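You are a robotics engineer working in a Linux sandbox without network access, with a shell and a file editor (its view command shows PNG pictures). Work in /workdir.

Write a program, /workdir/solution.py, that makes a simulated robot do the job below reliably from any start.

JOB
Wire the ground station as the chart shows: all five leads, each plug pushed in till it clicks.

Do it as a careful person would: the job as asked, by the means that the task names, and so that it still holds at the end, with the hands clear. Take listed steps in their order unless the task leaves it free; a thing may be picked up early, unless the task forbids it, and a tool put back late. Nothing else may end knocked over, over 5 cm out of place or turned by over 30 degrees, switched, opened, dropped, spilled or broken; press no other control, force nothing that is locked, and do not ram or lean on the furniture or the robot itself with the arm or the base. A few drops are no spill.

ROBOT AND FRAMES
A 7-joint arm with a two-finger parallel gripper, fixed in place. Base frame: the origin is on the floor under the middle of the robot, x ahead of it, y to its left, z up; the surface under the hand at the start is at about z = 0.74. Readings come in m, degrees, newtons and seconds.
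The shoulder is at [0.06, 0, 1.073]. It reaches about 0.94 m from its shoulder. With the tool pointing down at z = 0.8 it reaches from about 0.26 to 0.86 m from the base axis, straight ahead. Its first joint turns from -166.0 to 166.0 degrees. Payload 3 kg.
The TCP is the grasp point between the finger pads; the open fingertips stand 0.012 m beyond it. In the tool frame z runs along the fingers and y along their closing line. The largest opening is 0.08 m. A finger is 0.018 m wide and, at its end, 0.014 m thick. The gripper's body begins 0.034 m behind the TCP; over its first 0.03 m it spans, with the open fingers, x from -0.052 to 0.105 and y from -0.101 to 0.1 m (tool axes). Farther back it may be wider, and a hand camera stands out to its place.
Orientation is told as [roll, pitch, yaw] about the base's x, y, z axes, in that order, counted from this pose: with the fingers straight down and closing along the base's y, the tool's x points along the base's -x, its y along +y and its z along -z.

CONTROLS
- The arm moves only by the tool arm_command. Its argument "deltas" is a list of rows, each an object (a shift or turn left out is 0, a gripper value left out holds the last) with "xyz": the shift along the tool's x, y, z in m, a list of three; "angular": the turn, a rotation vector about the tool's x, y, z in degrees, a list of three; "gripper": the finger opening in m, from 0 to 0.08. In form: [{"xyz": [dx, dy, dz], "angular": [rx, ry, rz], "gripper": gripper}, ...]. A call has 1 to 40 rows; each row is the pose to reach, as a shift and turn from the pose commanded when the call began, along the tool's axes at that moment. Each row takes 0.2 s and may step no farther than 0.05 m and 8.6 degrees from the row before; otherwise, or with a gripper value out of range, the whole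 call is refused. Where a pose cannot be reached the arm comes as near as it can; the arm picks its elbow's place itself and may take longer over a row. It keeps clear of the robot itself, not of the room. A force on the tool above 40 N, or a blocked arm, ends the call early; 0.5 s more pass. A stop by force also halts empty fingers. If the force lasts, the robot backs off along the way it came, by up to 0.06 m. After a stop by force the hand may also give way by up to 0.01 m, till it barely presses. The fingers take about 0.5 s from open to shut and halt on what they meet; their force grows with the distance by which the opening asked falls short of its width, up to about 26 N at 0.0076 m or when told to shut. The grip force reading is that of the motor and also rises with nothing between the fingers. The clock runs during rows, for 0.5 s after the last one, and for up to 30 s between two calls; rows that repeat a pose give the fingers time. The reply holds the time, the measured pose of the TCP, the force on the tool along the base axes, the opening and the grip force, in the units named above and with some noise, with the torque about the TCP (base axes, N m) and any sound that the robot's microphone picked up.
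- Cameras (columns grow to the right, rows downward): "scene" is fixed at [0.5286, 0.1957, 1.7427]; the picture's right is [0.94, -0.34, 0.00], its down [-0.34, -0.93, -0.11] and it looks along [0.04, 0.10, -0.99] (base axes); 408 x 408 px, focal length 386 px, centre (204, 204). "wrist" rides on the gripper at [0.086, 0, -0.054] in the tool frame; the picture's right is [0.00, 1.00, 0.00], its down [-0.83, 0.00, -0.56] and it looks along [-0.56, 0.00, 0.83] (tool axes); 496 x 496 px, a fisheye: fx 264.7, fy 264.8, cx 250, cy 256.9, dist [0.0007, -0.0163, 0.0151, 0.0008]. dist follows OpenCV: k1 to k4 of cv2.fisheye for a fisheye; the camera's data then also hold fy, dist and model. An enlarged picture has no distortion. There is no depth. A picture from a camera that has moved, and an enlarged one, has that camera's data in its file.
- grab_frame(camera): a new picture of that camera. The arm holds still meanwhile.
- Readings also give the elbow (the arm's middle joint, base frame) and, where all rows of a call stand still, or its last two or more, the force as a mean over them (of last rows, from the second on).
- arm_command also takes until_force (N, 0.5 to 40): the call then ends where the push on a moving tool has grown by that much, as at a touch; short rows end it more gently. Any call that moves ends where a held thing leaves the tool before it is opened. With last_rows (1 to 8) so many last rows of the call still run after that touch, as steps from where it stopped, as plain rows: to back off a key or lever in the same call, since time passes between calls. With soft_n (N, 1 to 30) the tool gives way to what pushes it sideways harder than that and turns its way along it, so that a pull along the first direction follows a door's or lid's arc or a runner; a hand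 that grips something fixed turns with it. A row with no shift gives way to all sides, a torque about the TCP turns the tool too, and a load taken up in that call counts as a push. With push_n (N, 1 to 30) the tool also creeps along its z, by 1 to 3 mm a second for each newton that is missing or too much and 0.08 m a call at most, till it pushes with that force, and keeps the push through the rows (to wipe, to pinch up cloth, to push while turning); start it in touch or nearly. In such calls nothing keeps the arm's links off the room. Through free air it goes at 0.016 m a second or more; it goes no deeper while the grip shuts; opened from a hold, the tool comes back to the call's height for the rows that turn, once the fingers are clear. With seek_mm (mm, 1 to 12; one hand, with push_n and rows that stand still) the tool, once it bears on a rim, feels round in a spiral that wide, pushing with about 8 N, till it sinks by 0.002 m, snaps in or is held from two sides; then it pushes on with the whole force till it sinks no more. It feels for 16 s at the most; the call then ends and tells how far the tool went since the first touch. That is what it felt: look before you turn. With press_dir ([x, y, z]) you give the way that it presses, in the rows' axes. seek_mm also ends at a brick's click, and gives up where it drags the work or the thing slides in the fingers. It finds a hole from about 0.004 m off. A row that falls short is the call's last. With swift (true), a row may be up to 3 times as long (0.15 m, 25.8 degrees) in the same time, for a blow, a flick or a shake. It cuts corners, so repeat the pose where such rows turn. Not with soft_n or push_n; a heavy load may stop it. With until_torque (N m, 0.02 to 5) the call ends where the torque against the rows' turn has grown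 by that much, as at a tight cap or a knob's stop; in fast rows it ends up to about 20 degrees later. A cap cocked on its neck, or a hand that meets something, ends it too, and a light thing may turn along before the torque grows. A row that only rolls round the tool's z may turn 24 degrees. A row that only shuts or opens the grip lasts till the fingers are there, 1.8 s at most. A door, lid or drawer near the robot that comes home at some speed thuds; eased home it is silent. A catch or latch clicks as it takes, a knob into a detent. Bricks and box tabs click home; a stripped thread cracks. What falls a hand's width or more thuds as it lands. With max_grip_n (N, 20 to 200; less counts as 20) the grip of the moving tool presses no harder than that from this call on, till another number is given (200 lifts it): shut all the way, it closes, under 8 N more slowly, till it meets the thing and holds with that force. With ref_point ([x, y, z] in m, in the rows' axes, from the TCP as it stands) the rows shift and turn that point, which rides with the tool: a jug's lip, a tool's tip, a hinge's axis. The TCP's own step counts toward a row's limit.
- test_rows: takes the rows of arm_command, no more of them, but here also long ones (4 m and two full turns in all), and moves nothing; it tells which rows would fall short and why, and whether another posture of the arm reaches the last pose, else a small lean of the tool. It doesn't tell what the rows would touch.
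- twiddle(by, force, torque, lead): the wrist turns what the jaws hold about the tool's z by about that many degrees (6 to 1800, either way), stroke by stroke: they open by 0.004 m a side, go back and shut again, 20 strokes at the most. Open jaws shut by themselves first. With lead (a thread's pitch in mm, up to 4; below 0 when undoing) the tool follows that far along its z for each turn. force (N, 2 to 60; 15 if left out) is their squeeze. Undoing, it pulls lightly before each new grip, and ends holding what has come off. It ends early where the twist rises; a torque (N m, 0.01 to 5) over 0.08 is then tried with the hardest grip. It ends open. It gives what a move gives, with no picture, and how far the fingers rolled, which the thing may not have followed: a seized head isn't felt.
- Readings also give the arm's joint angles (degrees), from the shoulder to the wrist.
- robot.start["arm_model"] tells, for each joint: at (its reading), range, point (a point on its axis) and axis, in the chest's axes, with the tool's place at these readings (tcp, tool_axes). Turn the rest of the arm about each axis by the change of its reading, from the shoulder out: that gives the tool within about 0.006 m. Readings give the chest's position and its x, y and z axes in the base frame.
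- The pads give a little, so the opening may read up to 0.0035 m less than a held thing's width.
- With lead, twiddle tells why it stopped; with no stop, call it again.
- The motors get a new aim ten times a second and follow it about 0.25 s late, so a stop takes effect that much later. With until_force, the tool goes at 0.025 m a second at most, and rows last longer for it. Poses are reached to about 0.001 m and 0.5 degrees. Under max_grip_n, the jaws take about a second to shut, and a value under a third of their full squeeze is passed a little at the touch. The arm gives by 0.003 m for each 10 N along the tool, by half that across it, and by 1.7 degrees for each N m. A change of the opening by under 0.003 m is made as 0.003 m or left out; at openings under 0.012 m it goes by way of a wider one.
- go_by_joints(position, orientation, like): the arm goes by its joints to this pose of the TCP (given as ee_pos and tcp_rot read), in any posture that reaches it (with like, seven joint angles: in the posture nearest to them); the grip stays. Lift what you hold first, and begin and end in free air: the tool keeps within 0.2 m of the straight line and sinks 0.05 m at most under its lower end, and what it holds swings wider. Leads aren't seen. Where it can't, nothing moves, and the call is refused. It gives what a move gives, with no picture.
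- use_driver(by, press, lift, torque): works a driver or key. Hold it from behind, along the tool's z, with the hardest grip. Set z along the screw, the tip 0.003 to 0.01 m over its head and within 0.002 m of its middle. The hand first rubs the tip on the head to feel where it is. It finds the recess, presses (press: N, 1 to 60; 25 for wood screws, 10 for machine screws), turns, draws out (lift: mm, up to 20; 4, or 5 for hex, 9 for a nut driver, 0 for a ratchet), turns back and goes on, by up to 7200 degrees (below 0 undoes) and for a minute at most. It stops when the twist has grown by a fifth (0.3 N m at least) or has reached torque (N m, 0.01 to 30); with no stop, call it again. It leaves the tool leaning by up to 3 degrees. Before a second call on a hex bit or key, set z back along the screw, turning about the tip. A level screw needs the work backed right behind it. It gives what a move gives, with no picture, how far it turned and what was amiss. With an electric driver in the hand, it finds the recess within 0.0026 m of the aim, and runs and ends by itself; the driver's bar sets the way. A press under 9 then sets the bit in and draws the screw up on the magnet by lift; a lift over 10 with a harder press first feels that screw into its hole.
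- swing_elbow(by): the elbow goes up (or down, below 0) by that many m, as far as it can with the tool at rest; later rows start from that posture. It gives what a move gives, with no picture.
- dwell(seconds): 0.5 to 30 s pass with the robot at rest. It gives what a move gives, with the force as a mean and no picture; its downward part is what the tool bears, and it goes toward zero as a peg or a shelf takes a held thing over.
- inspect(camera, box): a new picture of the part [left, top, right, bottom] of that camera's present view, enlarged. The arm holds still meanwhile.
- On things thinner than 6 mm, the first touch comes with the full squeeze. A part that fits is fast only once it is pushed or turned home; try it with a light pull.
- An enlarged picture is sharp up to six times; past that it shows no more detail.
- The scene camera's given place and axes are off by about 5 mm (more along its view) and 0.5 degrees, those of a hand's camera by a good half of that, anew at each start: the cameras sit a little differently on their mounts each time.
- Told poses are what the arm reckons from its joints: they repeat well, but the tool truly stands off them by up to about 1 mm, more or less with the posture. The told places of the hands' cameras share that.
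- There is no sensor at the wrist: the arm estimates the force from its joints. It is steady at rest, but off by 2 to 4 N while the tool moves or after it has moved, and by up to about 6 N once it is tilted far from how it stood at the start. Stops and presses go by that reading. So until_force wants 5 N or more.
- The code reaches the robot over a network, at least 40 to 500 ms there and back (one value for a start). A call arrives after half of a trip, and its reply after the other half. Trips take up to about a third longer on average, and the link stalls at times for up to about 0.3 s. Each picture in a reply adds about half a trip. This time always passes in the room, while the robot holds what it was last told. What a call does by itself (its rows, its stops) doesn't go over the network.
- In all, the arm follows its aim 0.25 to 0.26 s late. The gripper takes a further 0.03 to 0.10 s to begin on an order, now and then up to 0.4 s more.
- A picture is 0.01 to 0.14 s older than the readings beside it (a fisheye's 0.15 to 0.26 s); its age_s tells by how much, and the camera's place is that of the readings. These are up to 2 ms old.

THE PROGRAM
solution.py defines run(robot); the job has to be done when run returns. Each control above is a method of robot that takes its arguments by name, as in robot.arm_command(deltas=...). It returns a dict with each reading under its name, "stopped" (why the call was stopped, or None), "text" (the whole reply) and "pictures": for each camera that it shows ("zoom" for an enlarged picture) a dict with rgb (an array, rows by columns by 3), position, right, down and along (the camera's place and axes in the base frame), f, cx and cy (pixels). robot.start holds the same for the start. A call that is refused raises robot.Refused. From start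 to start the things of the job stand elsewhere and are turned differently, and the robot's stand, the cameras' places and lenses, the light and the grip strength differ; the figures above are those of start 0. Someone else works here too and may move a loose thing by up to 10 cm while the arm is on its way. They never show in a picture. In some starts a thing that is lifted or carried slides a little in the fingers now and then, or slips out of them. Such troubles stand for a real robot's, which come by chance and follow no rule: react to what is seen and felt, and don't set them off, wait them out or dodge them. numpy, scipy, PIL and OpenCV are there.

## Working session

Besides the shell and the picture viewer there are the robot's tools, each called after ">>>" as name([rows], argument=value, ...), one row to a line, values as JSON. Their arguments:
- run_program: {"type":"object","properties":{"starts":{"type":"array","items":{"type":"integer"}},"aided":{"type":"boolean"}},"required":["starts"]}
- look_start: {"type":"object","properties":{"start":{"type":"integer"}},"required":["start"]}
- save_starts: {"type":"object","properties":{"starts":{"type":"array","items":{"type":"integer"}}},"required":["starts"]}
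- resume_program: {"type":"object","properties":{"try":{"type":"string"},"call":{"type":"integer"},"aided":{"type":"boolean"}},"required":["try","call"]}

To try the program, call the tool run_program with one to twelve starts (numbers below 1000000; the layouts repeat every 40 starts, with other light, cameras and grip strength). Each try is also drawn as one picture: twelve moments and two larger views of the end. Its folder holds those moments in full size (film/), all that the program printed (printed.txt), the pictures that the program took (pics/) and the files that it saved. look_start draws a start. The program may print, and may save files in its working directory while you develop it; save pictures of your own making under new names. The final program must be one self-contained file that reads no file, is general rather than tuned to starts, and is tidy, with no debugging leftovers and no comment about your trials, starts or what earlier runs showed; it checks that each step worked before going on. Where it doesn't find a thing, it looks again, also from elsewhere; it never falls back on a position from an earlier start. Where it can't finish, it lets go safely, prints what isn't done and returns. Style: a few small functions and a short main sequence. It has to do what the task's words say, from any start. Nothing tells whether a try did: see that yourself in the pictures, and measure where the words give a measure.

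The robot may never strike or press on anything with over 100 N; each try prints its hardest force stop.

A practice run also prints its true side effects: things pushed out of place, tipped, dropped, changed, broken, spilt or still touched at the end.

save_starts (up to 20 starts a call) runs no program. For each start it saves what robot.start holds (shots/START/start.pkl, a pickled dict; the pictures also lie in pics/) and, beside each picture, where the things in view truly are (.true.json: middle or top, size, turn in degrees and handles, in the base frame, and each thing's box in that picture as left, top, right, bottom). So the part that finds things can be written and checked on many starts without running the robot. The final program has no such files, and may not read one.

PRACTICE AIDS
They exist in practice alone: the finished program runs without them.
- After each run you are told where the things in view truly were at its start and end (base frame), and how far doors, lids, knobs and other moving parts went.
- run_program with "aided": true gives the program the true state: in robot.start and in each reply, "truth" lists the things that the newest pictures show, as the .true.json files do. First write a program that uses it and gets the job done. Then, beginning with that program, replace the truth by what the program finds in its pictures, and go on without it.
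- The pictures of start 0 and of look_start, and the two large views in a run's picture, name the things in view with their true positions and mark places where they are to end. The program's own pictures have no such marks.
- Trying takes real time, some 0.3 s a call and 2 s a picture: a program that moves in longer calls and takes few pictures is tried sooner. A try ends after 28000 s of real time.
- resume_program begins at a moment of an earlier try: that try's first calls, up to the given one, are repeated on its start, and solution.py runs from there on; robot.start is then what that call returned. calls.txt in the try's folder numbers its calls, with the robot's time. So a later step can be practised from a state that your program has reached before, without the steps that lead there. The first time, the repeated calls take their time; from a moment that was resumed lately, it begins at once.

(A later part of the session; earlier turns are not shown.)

```bash
cd /workdir && ls && wc -l src/*.py && cat src/a_head.py src/b_arm.py
```

```text
b.sh
base0.py
base1.py
build.sh
dev.py
last.sh
pics
py
runs
shots
solution.py
src
start0
tmp
  114 src/a_head.py
   67 src/aided1.py
  121 src/b_arm.py
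   45 src/c_station.py
   21 src/collect.py
  127 src/d_survey.py
   43 src/dbg.py
   37 src/dbg2.py
  293 src/e_leads.py
  172 src/f_plan.py
  211 src/g_act.py
    1 src/quiet.py
   10 src/t3.py
   38 src/t4.py
   29 src/test2.py
    1 src/verbose.py
 1330 total
"""Wires the ground station: five leads, each plug pushed into its socket till it clicks.

Lengths are in metres and angles in degrees. Past the survey, everything is planned in the
station's frame: the origin lies on the table under the first socket, x runs along the row of
boxes, y into their front and z up. A heading of 0 points straight at that front.
"""
import itertools
import re
from collections import namedtuple

import cv2
import numpy as np
from scipy import ndimage
from scipy.optimize import least_squares
from scipy.spatial.transform import Rotation

MM = 0.001
X, Y, Z = np.eye(3)
TABLE, SHOULDER = 0.74, np.array([0.06, 0, 1.073])

# Kinds of plug: its body, its metal nose, and the white bezel of the socket that takes it.
Kind = namedtuple('Kind', 'round width height body nose nose_width nose_height bezel')
JACK = Kind(True, 10 * MM, 10 * MM, 27 * MM, 13 * MM, 3.5 * MM, 3.5 * MM, (12.2 * MM, 12.2 * MM))
BARREL = Kind(True, 11 * MM, 11 * MM, 28 * MM, 9 * MM, 5.5 * MM, 5.5 * MM, (13.2 * MM, 13.2 * MM))
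USB_C = Kind(False, 13 * MM, 8 * MM, 23 * MM, 6.5 * MM, 8.3 * MM, 2.5 * MM, (15.3 * MM, 10.2 * MM))
USB_A = Kind(False, 17 * MM, 9 * MM, 27 * MM, 8.5 * MM, 12 * MM, 4.5 * MM, (19.2 * MM, 11.2 * MM))
HDMI = Kind(False, 21 * MM, 11 * MM, 29 * MM, 8.5 * MM, 14 * MM, 4.5 * MM, (23.4 * MM, 13.3 * MM))
RELIEF, CABLE = 9 * MM, 4 * MM

# The chart: each socket, its place along the row, and the lead and plug that it gets.
Socket = namedtuple('Socket', 'name x colour kind')
SOCKETS = [Socket('receiver VIDEO OUT', 0.000, 'yellow', JACK),
           Socket('receiver 9 V IN', 0.046, 'red', BARREL),
           Socket('recorder VIDEO IN', 0.100, 'yellow', JACK),
           Socket('recorder 5 V IN', 0.146, 'white', USB_C),
           Socket('recorder SCREEN OUT', 0.192, 'blue', HDMI),
           Socket('power unit 9 V OUT', 0.245, 'red', BARREL),
           Socket('power unit 5 V OUT', 0.291, 'white', USB_A),
           Socket('power unit 12 V OUT', 0.337, 'black', BARREL),
           Socket('monitor SCREEN IN', 0.398, 'blue', HDMI),
           Socket('monitor 12 V IN', 0.450, 'black', BARREL)]
SOCKET_Z, BOX_TOP, BOX_DEPTH = 0.036, 0.062, 0.064
BOXES = {'red': (-0.025, 0.071), 'grey': (0.076, 0.216), 'green': (0.221, 0.361),
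         'black': (0.366, 0.481)}


# ---------------------------------------------------------------- frames and pictures

def pose(place=(0, 0, 0), turn=np.eye(3)):
    matrix = np.eye(4)
    matrix[:3, :3], matrix[:3, 3] = turn, place
    return matrix


def euler(order, *angles):
    return Rotation.from_euler(order, np.squeeze(angles), degrees=True).as_matrix()


def apply(matrix, points):
    return np.asarray(points) @ matrix[:3, :3].T + matrix[:3, 3]


def yaw_of(frame):
    return np.degrees(np.arctan2(frame[1, 0], frame[0, 0]))


def pitch_of(frame):
    return np.degrees(np.arcsin(frame[2, 1]))


def hand(place, heading=0.0, lean=0.0):
    """The tool's pose with the camera behind the fingers, which lean ahead along the heading."""
    return pose(place, euler('yz', -lean, heading + 90) @ np.diag([-1.0, 1.0, -1.0]))


def ramp(value, low, high):
    return np.clip((value - low) / (high - low), 0, 1)


class View:
    """A picture with its camera, whose told pose is corrected by `mount` and put into `frame`."""

    def __init__(self, picture, frame=np.eye(4), mount=np.eye(4)):
        self.picture = picture
        axes = np.array([picture['right'], picture['down'], picture['along']]).T
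        self.camera = np.linalg.inv(frame) @ pose(picture['position'], axes) @ mount
        self.eye = self.camera[:3, 3]

    def project(self, points):
        lens = self.picture
        local = (np.asarray(points) - self.eye) @ self.camera[:3, :3]
        if lens.get('model') == 'fisheye':
            radius = np.maximum(np.hypot(local[..., 0], local[..., 1]), 1e-9)
            angle = np.minimum(np.arctan2(radius, local[..., 2]), 1.5)
            scale = angle * np.polyval([*lens['dist'][::-1], 1], angle ** 2) / radius
        else:
            scale = 1 / np.maximum(local[..., 2], 1e-6)
        focal = np.array([lens['f'], lens.get('fy', lens['f'])])
        return local[..., :2] * scale[..., None] * focal + (lens['cx'], lens['cy'])

    def sample(self, points):
        """The colours seen at a grid of points, black where they lie outside the picture."""
        pixels = np.clip(self.project(points), -1e4, 1e4).astype(np.float32)
        return cv2.remap(self.picture['rgb'].astype(np.float32), pixels, None, cv2.INTER_LINEAR)


def grid(origin, across, columns, down, rows):
    return origin + columns[None, :, None] * across + rows[:, None, None] * down


def span(half, step):
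    count = int(round(half / step))
    return np.arange(-count, count + 1) * step


# ---------------------------------------------------------------- the arm

def heading_of(tool):
    """The tool's heading, counted within the range that the wrist can turn through."""
    return (np.degrees(np.arctan2(-tool[1, 1], -tool[0, 1])) + 150) % 360 - 150


def between(start, end, step):
    """Poses from start to end, no farther apart than `step` and than a row may turn."""
    swing = heading_of(end) - heading_of(start)
    tilt = Rotation.from_matrix(start[:3, :3].T @ euler('z', -swing) @ end[:3, :3]).as_rotvec()
    shift = end[:3, 3] - start[:3, 3]
    turn = abs(swing) + np.degrees(np.linalg.norm(tilt))
    count = max(1, int(np.ceil(max(np.linalg.norm(shift) / step, turn / 8) - 1e-6)))
    return [pose(start[:3, 3] + part * shift, euler('z', part * swing) @ start[:3, :3]
                 @ Rotation.from_rotvec(part * tilt).as_matrix())
            for part in np.arange(1, count + 1) / count]


def shifted(tool, by):
    return pose(by) @ tool


class Arm:
    """Moves the tool and takes wrist pictures, in the frame of the station."""

    def __init__(self, robot):
        self.robot, self.reading = robot, robot.start
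        self.frame, self.mount, self.tip = np.eye(4), np.eye(4), np.eye(4)
        self.command = self.measured
        self.lens = robot.start['pictures']['wrist']
        self.camera = np.linalg.inv(self.command) @ View(self.lens).camera
        self.heard = []

    @property
    def told(self):
        turn = euler('xyz', self.reading['tcp_rot']) @ np.diag([-1.0, 1.0, -1.0])
        return pose(self.reading['ee_pos'], turn)

    @property
    def measured(self):
        return np.linalg.inv(self.frame) @ self.told @ self.tip

    @property
    def gap(self):
        return self.reading['finger_gap']

    def calibrate(self, frame, mount, tip):
        """Sets the station's frame, and how the camera and the fingers are off their told poses."""
        self.command = np.linalg.inv(frame) @ self.frame @ self.command @ np.linalg.inv(self.tip) @ tip
        self.frame, self.mount, self.tip = frame, mount, tip

    def overreach(self, tool):
        """How far the wrist would lie beyond the arm's reach, and the way out from the shoulder."""
        tool = self.frame @ tool
        outward = (tool[:3, 3] - SHOULDER) * (1, 1, 0)
        outward /= np.linalg.norm(outward)
        aside = outward - (outward @ tool[:3, 2]) * tool[:3, 2]
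        wrist = tool[:3, 3] - 0.207 * tool[:3, 2] - 0.088 * aside / np.linalg.norm(aside)
        return np.linalg.norm(wrist - SHOULDER) - 0.708, outward @ self.frame[:3, :3]

    def within_reach(self, tool):
        excess, outward = self.overreach(tool)
        return shifted(tool, -max(excess, 0) * outward)

    def listen(self, reply):
        """Notes the sounds of plugs: a snap as one goes home, a pop as one comes out."""
        for line in reply['text'].splitlines():
            if line.startswith('heard'):
                self.heard += re.findall('snap|pop', line)
        return reply

    def send(self, path, grip=None, **options):
        """One call along the path; tells whether it ran to its end."""
        steps = [self.tip @ np.linalg.inv(self.command) @ point @ np.linalg.inv(self.tip) for point in path]
        rows = [{'xyz': step[:3, 3].tolist(),
                 'angular': Rotation.from_matrix(step[:3, :3]).as_rotvec(degrees=True).tolist()}
                for step in steps]
        if grip is not None:
            rows = [dict(row, gripper=float(grip)) for row in rows]
        self.reading = self.listen(self.robot.arm_command(deltas=rows, **options))
        ended = self.reading['stopped'] or 'out of reach' in self.reading['text']
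        self.command = self.measured if ended else path[-1]
        return not ended

    def move(self, *targets, step=0.03, rest=0, **options):
        """Goes through the targets and stays for `rest` rows; tells whether nothing stopped it."""
        path = [self.command]
        for target in targets:
            path += between(path[-1], target, step)
        path = path[1:] + [path[-1]] * rest
        return all(self.send(path[first:first + 20], **options) for first in range(0, len(path), 20))

    def trim(self, target, within=0.3 * MM):
        """Takes out what the tool's measured place is still off the target."""
        for _ in range(3):
            error = target[:3, 3] - self.measured[:3, 3]
            if not within < np.linalg.norm(error) < 5 * MM:
                break
            self.move(shifted(self.command, error), rest=1)

    def view(self, picture):
        return View(picture, self.frame, self.mount)

    def look(self, points):
        """An enlarged wrist picture of the given points."""
        camera = self.told @ self.camera
        lens = dict(self.lens, position=camera[:3, 3], right=camera[:3, 0], down=camera[:3, 1],
                    along=camera[:3, 2])
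        pixels = self.view(lens).project(np.reshape(points, (-1, 3)))
        size = np.array(lens['rgb'].shape[1::-1]) - 1
        half = np.clip(np.ptp(pixels, axis=0).max() / 2, 42, size.min() // 2)
        middle = np.clip((pixels.min(0) + pixels.max(0)) / 2, half, size - half)
        box = [int(value) for value in (*(middle - half), *(middle + half))]
        return self.view(self.listen(self.robot.inspect(camera='wrist', box=box))['pictures']['zoom'])


def corners(centre, half):
    return np.asarray(centre) + (np.indices((2, 2, 2)).reshape(3, -1).T * 2 - 1) * half
```

```bash
cd /workdir && cat src/e_leads.py
```

```text
# ---------------------------------------------------------------- seeing the leads

COLOURS = ['yellow', 'red', 'white', 'blue', 'black']


def shades(rgb):
    """Each pixel's lightness, and its blue and its red against its green, on a log scale."""
    red, green, blue = np.moveaxis(np.log(cv2.GaussianBlur(rgb.astype(np.float32), (0, 0), 0.6) + 8), -1, 0)
    return np.dstack([red, blue - green, red - green])


def against_table(rgb):
    """The shades less those of the bare wood round about."""
    full = shades(rgb)
    small = full[::4, ::4]
    wood = (abs(small[..., 1] + 0.33) < 0.2) & (abs(small[..., 2] - 0.16) < 0.2) & (small[..., 0] > 4.5)
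    table = middle = np.median(small[wood], 0) if wood.any() else np.float32([5.2, -0.3, 0.15])
    for _ in range(3):
        wood = (abs(small - table) < (0.45, 0.09, 0.07)).all(2)[..., None].astype(np.float32)
        weight = cv2.GaussianBlur(wood, (0, 0), 7)[..., None]
        table = (cv2.GaussianBlur(small * wood, (0, 0), 7) + 0.01 * middle) / (weight + 0.01)
    return full - cv2.resize(table, full.shape[1::-1])


def lead_colours(rgb):
    """How much each pixel looks like each of the leads."""
    light, blue, red = np.moveaxis(against_table(rgb), -1, 0)
    cool = blue - red
    reddish, bluish = ramp(red, 0.15, 0.55), ramp(cool, 0.5, 0.7)
    return np.array([ramp(blue, -0.15, -0.52) * ramp(red, 0.35, 0.2) * ramp(light, -0.7, -0.5),
                     reddish,
                     ramp(cool, 0.1, 0.24) * ramp(light, -0.5, -0.3) * (1 - bluish),
                     bluish,
                     ramp(2.5 * cool - light, 0.5, 0.85) * ramp(light, -0.3, -0.5) * (1 - bluish) * ramp(cool, -0.2, -0.05)],
                    np.float32)


class LeadView(View):
    """A view that is sorted into the colours of the leads."""

    def __init__(self, view):
        self.__dict__.update(view.__dict__)
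        self.colours = lead_colours(self.picture['rgb'])

    def likeness(self, points):
        """For each colour, how much of it is seen at a grid of points; NaN outside the picture."""
        pixels = np.clip(self.project(points), -1e4, 1e4).astype(np.float32)
        return np.array([cv2.remap(layer, pixels, None, cv2.INTER_LINEAR, borderValue=np.nan)
                         for layer in self.colours])


def agreed(views, points):
    """The mean likeness over the views that show each point, and the least sign of any lead."""
    seen = np.array([view.likeness(points) for view in views])
    count = np.isfinite(seen[:, 0]).sum(0)
    least = np.nan_to_num(seen.sum(1), nan=9).min(0)
    return np.nansum(seen, 0) / np.maximum(count, 1), np.where(count > 1, least, 0)


def carve(views, flat, floor):
    """Points over a level grid that every view shows as part of a lead, and the colour of each."""
    points, colours = [], []
    for height in np.arange(2, 48, 3) * MM:
        layer = flat + height * Z
        mean, least = agreed(views, layer)
        solid = (least > 0.45) & (mean.max(0) > 0.55) & (layer[..., 1] < -0.004 - 0.55 * height)
        solid &= ~(floor & (mean.argmax(0) == COLOURS.index('black')))
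        points.append(layer[solid])
        colours.append(ndimage.uniform_filter(mean * solid, (1, 3, 3)).argmax(0)[solid])
    return np.vstack(points), np.array(COLOURS)[np.concatenate(colours)]


# A plug's pose has its origin in the middle of its body, and its y axis out through its nose.
Plug = namedtuple('Plug', 'colour kind pose score')


def plug_parts(kind):
    """Points whose hulls make up a plug's body and its strain relief."""
    turn = np.linspace(0, 2 * np.pi, 16, endpoint=False)
    circle = np.outer(np.cos(turn), X) + np.outer(np.sin(turn), Z)
    half, edge = np.array([kind.width, kind.body, kind.height]) / 2, 1.4 * MM
    if kind.round:
        body = [circle * (half[0] - less) + side * (half[1] - edge + less) * Y
                for side in (-1, 1) for less in (0, edge)]
    else:
        body = [corners((0, 0, 0), half - 0.6 * edge * (1 - axis)) for axis in (X, Y, Z)]
    relief = [circle * 3.5 * MM - half[1] * Y, circle * 2.7 * MM - (half[1] + RELIEF) * Y]
    return np.vstack(body), np.vstack(relief)


def silhouette(view, parts, place):
    mask = np.zeros(view.colours.shape[1:], np.uint8)
    for part in parts:
        pixels = np.clip(view.project(apply(place, part)), -1e3, 2e3)
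        cv2.fillConvexPoly(mask, cv2.convexHull(np.int32(pixels * 16)), 255, cv2.LINE_8, 4)
    return mask


def taken_in(evidence, mask):
    return cv2.mean(evidence, mask)[0] * cv2.countNonZero(mask)


def showing(views, plug):
    return [view for view in views if np.isfinite(view.likeness(plug.pose[None, None, :3, 3])).all()]


def climb(score, steps):
    """Climbs from zero to a peak of the score, by ever smaller steps."""
    x = np.zeros(steps.shape[1])
    best = score(x)
    for size in (2, 1, 0.5, 0.25):
        for _ in range(8):
            trials = x + size * np.vstack([steps, -steps])
            scores = [score(trial) for trial in trials]
            if max(scores) <= best:
                break
            x, best = trials[np.argmax(scores)], max(scores)
    return x


def refine_plug(views, plug):
    """Fits a loose plug's place, height, heading and pitch to the views that show it."""
    views, parts = showing(views, plug), plug_parts(plug.kind)
    evidence = []
    for view in views:
        own = view.colours[COLOURS.index(plug.colour)]
        table = np.clip(1 - 0.7 * view.colours.sum(0) - 0.3 * own, 0, 1)
        evidence.append((own - table) / max(cv2.countNonZero(silhouette(view, parts, plug.pose)), 1))

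    def place(x):
        return plug.pose @ pose(x[:3] * MM, euler('ZX', x[3], x[4]))

    def score(x):
        trial = place(x)
        return sum(taken_in(signs, silhouette(view, parts, trial)) for view, signs in zip(views, evidence))

    sight = np.mean([view.eye for view in views], 0) - plug.pose[:3, 3]
    sight = sight @ plug.pose[:3, :3] / sight[2]
    steps = [(1, 0, 0, 0, 0), (0, 1, 0, 0, 0), (*sight, 0, 0), (0, 0, 0, 3, 0), (0, 0, 0, 0, 4), (*-sight, 0, 4)]
    return plug._replace(pose=place(climb(score, np.array(steps))))


def best_outline(views, plug, parts, moves):
    """Of the given moves of a plug, the one that lays its parts' outline on its colour's edges."""
    views, edges = showing(views, plug), []
    for view in views:
        own = view.colours[COLOURS.index(plug.colour)]
        blur = MM * view.picture['f'] / np.linalg.norm(plug.pose[:3, 3] - view.eye)
        edges.append(own - cv2.GaussianBlur(own, (0, 0), blur))
    return max(moves, key=lambda move: sum(taken_in(signs, silhouette(view, parts, plug.pose @ move))
                                           for view, signs in zip(views, edges)))


def seated(socket):
    return Plug(socket.colour, socket.kind, pose(mouth(socket) - socket.kind.body / 2 * Y), 1)


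def stands_out(views, points, socket):
    """How far out or askew the plug at a socket seems; infinite if none is there."""
    tail = points - mouth(socket) + (socket.kind.body + 6 * MM) * Y
    if np.sum((abs(tail) < (0.007, 0.009, 0.007)).all(1)) < 25:
        return np.inf
    aside, _, up = tail[(abs(tail) < (0.014, 0.009, 0.012)).all(1)].mean(0)
    moves = [pose(-out * Y) for out in np.arange(0, 6, 0.25) * MM]
    out = -best_outline(views, seated(socket), plug_parts(socket.kind), moves)[1, 3]
    return max(out, 0.7 * abs(aside), 0.7 * abs(up - 2 * MM) - 1.5 * MM)


def plug_stencil(kind):
    """Points on and about a lying plug, with weights for showing its colour there."""
    wide, long = kind.width / 2, kind.body / 2
    along = np.linspace(-0.85, 0.85, 7) * long
    groups = [(1.0, [(x * (wide - 1.5 * MM), y) for x in (-1, 0, 1) for y in along]),
              (0.3, [(0, -long - y * MM) for y in (2, 5, 8, 11, 14)]),
              (-0.5, [(x * (wide + 2.5 * MM), y) for x in (-1, 1) for y in along]),
              (-0.4, [(x * wide, long + y * MM) for x in (-0.8, 0.8) for y in (3, 6)]
               + [(0, long + kind.nose + y * MM) for y in (3, 6, 9)]),
              (-0.2, [(x * max(wide - MM, 5.5 * MM), -long - y * MM) for x in (-1, 1) for y in (4, 8)])]
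    return (np.array([point for _, points in groups for point in points]),
            np.array([weight / len(points) for weight, points in groups for _ in points]))


def find_plugs(views, flat, floor, cables, sockets):
    """Plugs for the given sockets that lie at a level grid of millimetres, the likeliest first."""
    mean = agreed(views, flat)[0] * (flat[..., 1] < -0.008)
    mean[COLOURS.index('black'), floor] = 0
    headings, found = np.arange(-180, 180, 5), []
    for colour, kind in dict.fromkeys((socket.colour, socket.kind) for socket in sockets):
        own = mean[COLOURS.index(colour)]
        likeness = np.pad(own + 0.4 * np.clip(mean.sum(0) - own, 0, 1), 40)
        cells = np.argwhere((cv2.blur(own, (7, 7)) > 0.5) & (cv2.blur(own, (41, 41)) < 0.6))
        points, weights = plug_stencil(kind)
        offsets = np.rint([points @ euler('z', heading)[:2, :2].T / MM for heading in headings]).astype(int) + 40
        scores = np.array([likeness[cells[:, :1] + offset[:, 1], cells[:, 1:] + offset[:, 0]] @ weights
                           for offset in offsets])
        while scores.size and scores.max() > 0.6:
            turn, cell = np.unravel_index(scores.argmax(), scores.shape)
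            place = pose(flat[tuple(cells[cell])], euler('z', headings[turn]))
            found.append(facing(cables[colour], Plug(colour, kind, place, scores.max())))
            scores[:, np.linalg.norm(cells - cells[cell], axis=1) < 4] = 0
    plugs = []
    for plug in sorted(found, key=lambda plug: -plug.score):
        wanted = sum(fits(plug, socket) for socket in sockets) > sum(fits(plug, other) for other in plugs)
        if wanted and not any(overlap(other, plug) for other in plugs):
            plug = refine_plug(views, plug)
            if not any(overlap(other, plug) for other in plugs):
                plugs.append(plug)
    return plugs


def fits(plug, other):
    return (plug.colour, plug.kind) == (other.colour, other.kind)


def overlap(plug, other):
    """Whether the two are sightings of one plug."""
    across, along, _ = apply(np.linalg.inv(plug.pose), other.pose[:3, 3])
    return (plug.colour == other.colour and abs(across) < plug.kind.width / 2 + 3 * MM
            and abs(along) < plug.kind.body / 2 + 8 * MM)


def follow_cable(points, plug):
    """Poses along the plug's cable, a centimetre apart, as far as it can be followed."""
    place = apply(plug.pose, -(plug.kind.body / 2 + RELIEF - 3 * MM) * Y)
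    heading, poses = yaw_of(plug.pose), []
    for _ in range(14):
        near = points[np.linalg.norm((points - place)[:, :2], axis=1) < 0.02]
        support = {}
        for turn in range(-24, 25, 4):
            across, along, _ = ((near - place) @ euler('z', heading + turn)).T
            ahead = (abs(across) < 2.5 * MM) & (along < -4 * MM) & (along > -0.017)
            weight = len(np.unique((near[ahead, :2] / MM).round(), axis=0)) * (1 - abs(turn) / 100)
            support[weight] = heading + turn, near[ahead, 2]
        if max(support) < 3:
            break
        heading, heights = support[max(support)]
        place = place - 0.01 * euler('z', heading) @ Y
        place[2] = CABLE / 2 if heights.min() < 3 * MM else np.median(heights)
        poses.append(pose(place, euler('z', heading)))
    return poses


def facing(points, plug):
    """The plug with its tail where its cable leaves; it scores less if a cable leaves at both ends."""
    turned = plug._replace(pose=plug.pose @ pose(-4 * MM * Y, euler('z', 180)))
    behind, ahead = (len(follow_cable(points, each)) for each in (plug, turned))
    plug = turned if ahead > behind + 2 else plug
    return plug._replace(score=plug.score - 0.08 * np.clip(min(behind, ahead) - 1, 0, 3))


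# The leads as points with colours, the loose plugs, and how far out each socket's plug stands.
Scene = namedtuple('Scene', 'points colours plugs outs')


def scan(arm, shift):
    """Looks over the table in a zigzag, which `shift` moves back and aside."""
    stops = [(-0.01 + 0.105 * count, *((-0.12, -5) if count % 2 else (-0.06, -15))) for count in range(6)]
    views = []
    for x, y, lean in stops if arm.command[0, 3] < 0.25 else stops[::-1]:
        arm.move(arm.within_reach(hand((x + shift / 2, y - shift, 0.18), 0, lean)), rest=1, step=0.045, grip=0.06)
        middle, half = np.clip(1.15 * x - 0.02, 0.06, 0.52), 0.15 + abs(shift)
        views.append(LeadView(arm.look([(middle - half, -0.12, 0), (middle + half, -0.12, 0),
                                        (middle, -0.1 - half, 0), (middle, 0, 0.03)])))
    return views


def make_out(views, bare):
    """What the views show of the leads; `bare` is a socket that was felt to be empty, or None."""
    field = grid(np.array([0.3, -0.15, 0]), X, span(0.38, MM), Y, span(0.15, MM))
    no_wood = (agreed(views, field)[0].sum(0) > 0.5) & (field[..., 1] < -0.012)
    floor = ndimage.maximum_filter(ndimage.minimum_filter(no_wood, 33), 75)
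    points, colours = carve(views, field[::2, ::2], floor[::2, ::2])
    cables = {colour: points[colours == colour] for colour in COLOURS}
    outs = {socket: np.inf if socket == bare else stands_out(views, cables[socket.colour], socket)
            for socket in SOCKETS}
    empty = [socket for socket in SOCKETS if outs[socket] == np.inf]
    return Scene(points, colours, find_plugs(views, field + 5 * MM * Z, floor, cables, empty), outs)


def lost_ends(scene):
    """Stand-ins for the plugs that are not seen, where their cables lie farthest out of the way."""
    ends = []
    for socket in SOCKETS:
        low = scene.points[(scene.colours == socket.colour) & (scene.points[:, 2] < 0.012)]
        if (scene.outs[socket] == np.inf and len(low) > 50
                and not any(fits(plug, socket) for plug in scene.plugs + ends)):
            end = low[np.linalg.norm(low - np.clip(low, (0.05, -0.22, 0), (0.5, -0.1, 1)), axis=1).argmax()]
            plugs = [Plug(socket.colour, socket.kind, pose(end, euler('z', heading)) @ pose(-0.01 * Y), 0)
                     for heading in range(0, 360, 20)]
            ends.append(max(plugs, key=lambda plug: len(follow_cable(low, plug))))
    return ends
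```

```bash
cd /workdir && cat src/g_act.py; cat src/dbg.py src/dbg2.py src/quiet.py
```

```text
# ---------------------------------------------------------------- handling the plugs

CARRY_Z, ROUNDS = 0.066, 45
# Where to feel for a socket's mouth, in millimetres across and up from the first guess.
PROBES = [(0, 0), (0, 1.5), (0, -1.5), (1.3, 0), (-1.3, 0), (0, 3), (0, -3)]


def at_height(tool, height):
    return shifted(tool, (height - tool[2, 3]) * Z)


def let_go(arm, width):
    """Opens the fingers and takes the hand up."""
    arm.move(arm.command, rest=1, grip=min(width + 0.012, 0.08))
    arm.move(at_height(arm.command, 0.09), step=0.015)


def take(arm, grasp):
    """Shuts the fingers on the plug or its cable; tells whether they hold something that wide."""
    above = at_height(grasp.entry, max(grasp.entry[2, 3] + 0.018, 0.056))
    if not arm.move(at_height(grasp.entry, 0.1), above, rest=1, step=0.04, grip=grasp.opening):
        return False
    arm.trim(above, 0.5 * MM)
    lag = arm.command[:3, 3] - above[:3, 3]
    for target in (grasp.entry, at_height(grasp.tool, grasp.entry[2, 3]), grasp.tool):
        if not any(arm.move(shifted(target, lag), step=0.003, until_force=9) for _ in range(2)):
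            break
    if np.linalg.norm((arm.measured - grasp.tool)[:3, 3]) > 5.5 * MM:
        return False
    any(arm.move(arm.command, grip=0) for _ in range(2))
    width = CABLE if grasp.by_cable else grasp.plug.kind.width
    return -2.5 * MM < arm.gap - width < 0.5 * MM


def lying_in_hand(arm, plug):
    """The plug as the shut fingers have lined it up: level and on the table, unless clearly not."""
    tool, pitch = arm.measured, pitch_of(plug.pose)
    turn = euler('ZX', heading_of(tool), pitch if abs(pitch) > 4.5 else 0)
    along = (plug.pose - tool)[:3, 3] @ euler('z', heading_of(tool))[:, 1]
    resting = plug.kind.height / 2 + plug.kind.body / 2 * abs(turn[2, 1])
    height = plug.pose[2, 3] if plug.pose[2, 3] > resting + 3 * MM else resting
    return plug._replace(pose=at_height(pose(tool[:3, 3] + along * turn[:, 1], turn), height))


def back_out(arm, scene, plug, entry):
    """Draws the held plug back from under any cable that its nose would take along."""
    across, along, height = apply(np.linalg.inv(plug.pose), scene.points).T
    tip = plug.kind.body / 2 + plug.kind.nose
    behind = np.where(scene.colours == plug.colour, 0.01, (entry - plug.pose)[:3, 3] @ plug.pose[:3, 1])
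    over = ((abs(across) < plug.kind.width / 2 + 3 * MM) & (along < tip + 4 * MM) & (along > behind)
            & (height > np.where(np.isin(scene.colours, (plug.colour, 'white', 'black')), 15 * MM, 4 * MM)))
    if over.sum() >= 15:
        far = tip + 8 * MM - np.percentile(along[over], 10)
        report(back=far / MM)
        raised = shifted(arm.command, 3 * MM * Z)
        arm.move(raised, shifted(raised, -far * plug.pose[:3, 1] * (1, 1, 0)), step=0.004, until_force=7)


def held_alone(arm, plug):
    """Whether a picture shows the plug between the fingers, with no other lead across its front."""
    view = LeadView(arm.look(apply(plug.pose, corners((0, 0, 0), (0.02, 0.028, 0.008)))))
    front = silhouette(view, [plug_parts(plug.kind)[0] * (1, 0.7, 1) + 6 * MM * Y], plug.pose)
    shares = {colour: cv2.mean(layer, front)[0] for colour, layer in zip(COLOURS, view.colours)}
    own = shares.pop(plug.colour)
    shares.pop('black', None)
    report(own=own, other=max(shares.values()))
    return own > 0.3 and max(shares.values()) < 0.1


def press(arm, home):
    """Pushes firmly towards the tool's pose `home` and past it, then eases off."""
    arm.move(shifted(home, 7 * MM * Y), step=1.2 * MM, until_force=23)
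    report(pushed=(arm.measured - home)[1, 3] / MM)
    arm.move(shifted(arm.command, (arm.measured - arm.command)[1, 3] * Y))


def push_once(arm, kind, home):
    """Pushes the held plug at its socket; `home` is the tool's pose with the plug in."""
    before = shifted(home, -(kind.nose + 4 * MM) * Y)
    arm.move(shifted(arm.command, min((before - arm.command)[1, 3], 0) * Y), before, step=0.01, rest=1)
    arm.trim(before)
    lag = arm.command[:3, 3] - before[:3, 3]
    arm.move(shifted(arm.command, 2 * MM * Y))
    first = len(arm.heard)
    if kind.round:
        arm.move(shifted(home, lag - (kind.nose - 5 * MM) * Y), step=0.8 * MM, until_force=11)
        report(depth=(arm.measured - home)[1, 3] / MM)
    if not kind.round or (arm.measured - home)[1, 3] > 1.3 * MM - kind.nose:
        press(arm, shifted(home, lag))
    return arm.heard[first:][-1:] == ['snap']


def push_in(arm, kind, home):
    """Tries the tool's pose `home`, then places round about it, till the plug clicks."""
    for across, up in PROBES:
        if arm.gap > kind.width - 3 * MM and push_once(arm, kind, shifted(home, MM * (across * X + up * Z))):
            return True
    arm.move(shifted(arm.command, -(kind.nose + 0.01) * Y), step=0.01)
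    return False


def lay_down(arm, target, width):
    """Sets what is held down at the tool's pose `target`."""
    arm.move(at_height(arm.command, CARRY_Z), at_height(target, CARRY_Z), shifted(target, 0.015 * Z), step=0.015)
    arm.move(shifted(target, MM * Z), step=0.003, until_force=9)
    let_go(arm, width)


def draw_clear(arm, scene, plug, start, tries):
    """Draws a plug, which the tool took at `start`, along the table to a place with more room."""
    target = parking(arm, scene, plug, start, tries, True)
    low = low_hand(target[:3, 3] * (1, 1, 0), heading_of(target), lean_of(target))
    arm.move(at_height(arm.command, start[2, 3] + 0.004), shifted(low, 0.004 * Z), step=0.004, until_force=7)
    let_go(arm, arm.gap)


def plug_in(arm, scene, grasp, socket, tries):
    """Takes a loose plug to its socket; tells whether it clicked home."""
    if not take(arm, grasp):
        let_go(arm, grasp.opening - 0.012)
        return False
    start = arm.measured
    if grasp.by_cable:
        draw_clear(arm, scene, grasp.plug, start, tries)
        return False
    plug = lying_in_hand(arm, grasp.plug)
    held = np.linalg.inv(start) @ plug.pose
    back_out(arm, scene, plug, grasp.entry)
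    if not held_alone(arm, plug._replace(pose=arm.measured @ held)):
        draw_clear(arm, scene, plug, start, tries)
        return False
    home = seated(socket).pose @ np.linalg.inv(held)
    if (arm.move(at_height(arm.command, CARRY_Z), at_height(shifted(home, -0.08 * Y), CARRY_Z),
                 shifted(home, (0, -socket.kind.nose - 0.02, 0.017)), step=0.018)
            and push_in(arm, socket.kind, home)):
        let_go(arm, socket.kind.width)
        return True
    if arm.gap > 2 * MM:
        lay_down(arm, parking(arm, scene, plug, start, tries, False), socket.kind.width)
    else:
        let_go(arm, socket.kind.width)
    return False


def push_again(arm, socket, anew):
    """Takes the plug that is in the socket and presses it home; `anew`, it draws it out first."""
    lean = next((lean for lean in (0, 3, 6, 10) if arm.overreach(hand(mouth(socket), 0, lean))[0] < 0), 13)
    home = hand(seated(socket).pose[:3, 3] + (0, -3 * MM, 4 * MM), 0, lean)
    tool = shifted(home, -2 * MM * Y)
    taken = take(arm, Grasp(0, seated(socket), tool, tool, socket.kind.width + 0.014, False))
    if taken and not anew:
        press(arm, shifted(arm.command, 2 * MM * Y))
    elif taken and not push_in(arm, socket.kind, home):
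        lay_down(arm, low_hand((socket.x, -0.11, 0), 0, lean), socket.kind.width)
        return False
    let_go(arm, socket.kind.width)
    return taken


def still_home(scene, clicked, renewed, heard):
    """Of the sockets whose plugs have clicked, those that have kept them.

    Every snap is one more plug at home and every pop one fewer; the pictures tell which it was.
    """
    kept = [socket for socket in clicked if scene.outs[socket] < np.inf]
    kept.sort(key=lambda socket: scene.outs[socket] - 6 * MM * renewed.count(socket))
    return kept[:max(heard.count('snap') - heard.count('pop'), 0)]


def wire(arm):
    """Plugs in one end after another, looking the table over each time; gives the sockets done."""
    clicked, tried, renewed, pressed, bare, blind = [], [], [], [], None, 0
    for turn in range(ROUNDS + 1):
        scene = make_out(scan(arm, (0, 0.012, -0.012)[turn % 3] + 0.02 * blind), bare)
        clicked, bare = still_home(scene, clicked, renewed, arm.heard), None
        eased = [socket for socket in clicked if scene.outs[socket] > (1.9 + 2 * pressed.count(socket)) * MM]
        hanging = [socket for socket in SOCKETS if scene.outs[socket] < np.inf and socket not in clicked]
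        if (len(clicked) == len(SOCKETS) and not eased) or blind == 4 or turn == ROUNDS:
            return clicked
        if len(clicked) == len(SOCKETS):
            pressed += eased
            for socket in eased:
                push_again(arm, socket, False)
        elif hanging:
            renewed.append(min(hanging, key=renewed.count))
            if push_again(arm, renewed[-1], True):
                clicked.append(renewed[-1])
            else:
                bare = renewed[-1]
        else:
            plugs = scene.plugs + (lost_ends(scene) if blind % 2 else [])
            grasp, socket = choose(arm, scene._replace(plugs=plugs), tried)
            blind = 0 if grasp else blind + 1
            if grasp and plug_in(arm, scene, grasp, socket, sum(fits(old.plug, socket) for old in tried)):
                clicked.append(socket)
            elif grasp:
                tried.append(grasp)


def run(robot):
    arm = Arm(robot)
    if not find_station(arm):
        print('Not done: the ground station was not found, and no lead is plugged in.')
        return
    clicked = wire(arm)
    for socket in SOCKETS:
        if socket not in clicked:
            print(f'Not done: the {socket.colour} lead is not plugged into {socket.name}.')
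    print(f'{len(clicked)} of {len(SOCKETS)} plugs have clicked home.')

# ---- development only
import pickle, time
LOG=[]; _look=Arm.look; _send=Arm.send; _adjust=adjust; _sight=sight_sockets
def _truth(arm,T):
    out=[]
    for t in T or []:
        if 'plug' in t['name']:
            yaw=np.degrees(np.arctan2(arm.frame[1,0],arm.frame[0,0]))
            out.append(dict(colour=t['name'].split()[0],c=apply(np.linalg.inv(arm.frame),t['centre']),heading=(t['yaw']-yaw+180)%360-180,tilt=t['tilt'],size=t['size']))
    return out
class Spy:
    def __init__(s,robot): s._r=robot; s.start=robot.start; s.Refused=robot.Refused; s.n=0; s.truth=None; s.arm=None
    def __getattr__(s,name):
        def call(**kw):
            r=getattr(s._r,name)(**kw); s.n+=1
            if r.get('pictures'): s.truth=r.get('truth')
            return r
        return call
def look(arm,points):
    import sys
    v=_look(arm,points)
    LOG.append(dict(n=arm.robot.n,tag=sys._getframe(1).f_code.co_name,frame=arm.frame.copy(),mount=arm.mount.copy(),tool=arm.measured,gap=arm.gap,truth=_truth(arm,arm.robot.truth),note=dict(NOTE)))
    return v
NOTE={}
Arm.look=look
HEARD=[]
def send(arm,path,grip=None,**o):
    ok=_send(arm,path,grip,**o)
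    for l in arm.reading['text'].splitlines():
        if l.startswith('heard') and l!='heard: snap': ROUND.append('<%s@%d>'%(l[7:],arm.robot.n))
    st=arm.reading['stopped']
    if st and 'as much as was asked' not in st: print('   !! call',arm.robot.n,st[:150],arm.reading['wrist_force'])
    elif 'out of reach' in arm.reading['text']: print('   !! reach',arm.robot.n,[l for l in arm.reading['text'].splitlines() if 'out of reach' in l][0][44:])
    elif ok and np.linalg.norm(arm.measured[:3,3]-path[-1][:3,3])>0.009: print('   !! short',arm.robot.n,arm.measured[:3,3]-path[-1][:3,3])
    return ok
Arm.send=send
def adjust(arm,s):
    e=_adjust(arm,s); NOTE['cal']=(len(s),e); SIGHT[:]=[(p,t,{k:v for k,v in pic.items() if k!='rgb'},px) for p,t,pic,px in s]; return e
SIGHT=[]
def dump():
    pickle.dump(LOG,open('log.pkl','wb')); pickle.dump(SIGHT,open('sight.pkl','wb'))
np.set_printoptions(suppress=True,precision=4,legacy='1.25')

# ---- development only
ROUND=[]; SCENES=[]
def report(**k): ROUND.append(' '.join('%s %.2f'%(a[:3],b) if abs(b)<1.2 else '%s %.1f'%(a[:3],b) for a,b in k.items()))
def _wrap(name,after):
    f=globals()[name]
    def g(*a,**k):
        r=f(*a,**k); after(r,*a); return r
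    globals()[name]=g
def _scene(r,views,bare):
    NOTE['round']=NOTE.get('round',-1)+1; SCENES.append(dict(points=r.points.astype(np.float32),colours=r.colours,plugs=[(p.colour,tuple(p.kind),p.pose,p.score) for p in r.plugs],outs=list(r.outs.values()),n=LOG[-1]['n']))
_wrap('make_out',_scene)
def _choose(r,arm,scene,tried):
    g,s=r
    if g is None: print('   nothing to take; plugs',[(p.colour,(p.pose[:3,3]*1e3).round(),round(p.score,2)) for p in scene.plugs]); return
    p=g.plug; d=apply(np.linalg.inv(p.pose),g.tool[:3,3])*1e3; e=(g.entry-g.tool)[:3,3]*1e3
    SCENES[-1]['grasp']=(g.tool,g.entry,g.opening)
    ROUND.append('%d %s (%d,%d,%.0f) h%d s%.2f c%.1f%s'%(SOCKETS.index(s),p.colour[:3],*p.pose[:3,3]*1e3,yaw_of(p.pose),p.score,g.cost,' CABLE' if g.by_cable else '')+(' p%d'%round(pitch_of(p.pose)) if abs(pitch_of(p.pose))>3 else '')+' a%d'%round(d[1])+(' m%d'%round(heading_of(g.tool)-yaw_of(p.pose)) if abs(heading_of(g.tool)-yaw_of(p.pose))>1 else '')+(' l%d'%round(lean_of(g.tool)) if lean_of(g.tool)>1 else '')+(' z%.0f'%(g.tool[2,3]*1e3) if g.tool[2,3]>0.015 else '')+(' e(%d,%d,%d)'%tuple(e) if e.any() else ''))
_wrap('choose',_choose)
_wrap('take',lambda r,arm,g: ROUND.append('| dz %.1f F%.0f gap %.1f%s |'%((arm.measured-g.tool)[2,3]*1e3,arm.reading['wrist_force'][2],(arm.gap-(CABLE if g.by_cable else g.plug.kind.width))*1e3,'' if r else ' MISS')))
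_wrap('parking',lambda r,arm,sc,p,t,n,d: ROUND.append('park (%d,%d)'%tuple(apply(r@np.linalg.inv(t),p.pose[:3,3])[:2]*1e3)))
def _done(r,arm,*a):
    LINES.append(('r%d n%d '%(NOTE['round'],SCENES[-1]['n'])+' '.join(ROUND)+(' OK' if r else ' --'),r and not any(x[0]=='<' for x in ROUND) and sum(x.startswith('dep') for x in ROUND)<=1 and sum(x.startswith('pus') for x in ROUND)==1)); ROUND.clear()
    if VERBOSE or not LINES[-1][1]: print(LINES[-1][0])
LINES=[]; ROUNDS=30
_wrap('plug_in',_done); _wrap('push_again',lambda r,arm,s,anew:(ROUND.insert(0,('AGAIN' if anew else 'PRESS')+' %d out %.1f'%(SOCKETS.index(s),SCENES[-1]['outs'][SOCKETS.index(s)]*1e3)),_done(r,arm)))
_run=run
def run(robot):
    robot=Spy(robot); t0=time.time()
    try: _run(robot)
    finally:
        dump(); pickle.dump(SCENES,open('scenes.pkl','wb')); open('lines.txt','w').write('\n'.join(l for l,_ in LINES))
        print('rounds',len(LINES),'cal %d %.2f'%(NOTE['cal'][0],NOTE['cal'][1]*1e3),'outs',np.round(np.array(SCENES[-1]['outs'])*1e3,1).tolist() if SCENES else '','real',round(time.time()-t0))

_check=held_alone
def held_alone(arm,plug):
    NOTE['plug']=(plug.colour,tuple(plug.kind),plug.pose); r=_check(arm,plug); LOG[-1]['tag']='check_hold'; return r
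VERBOSE=False
```

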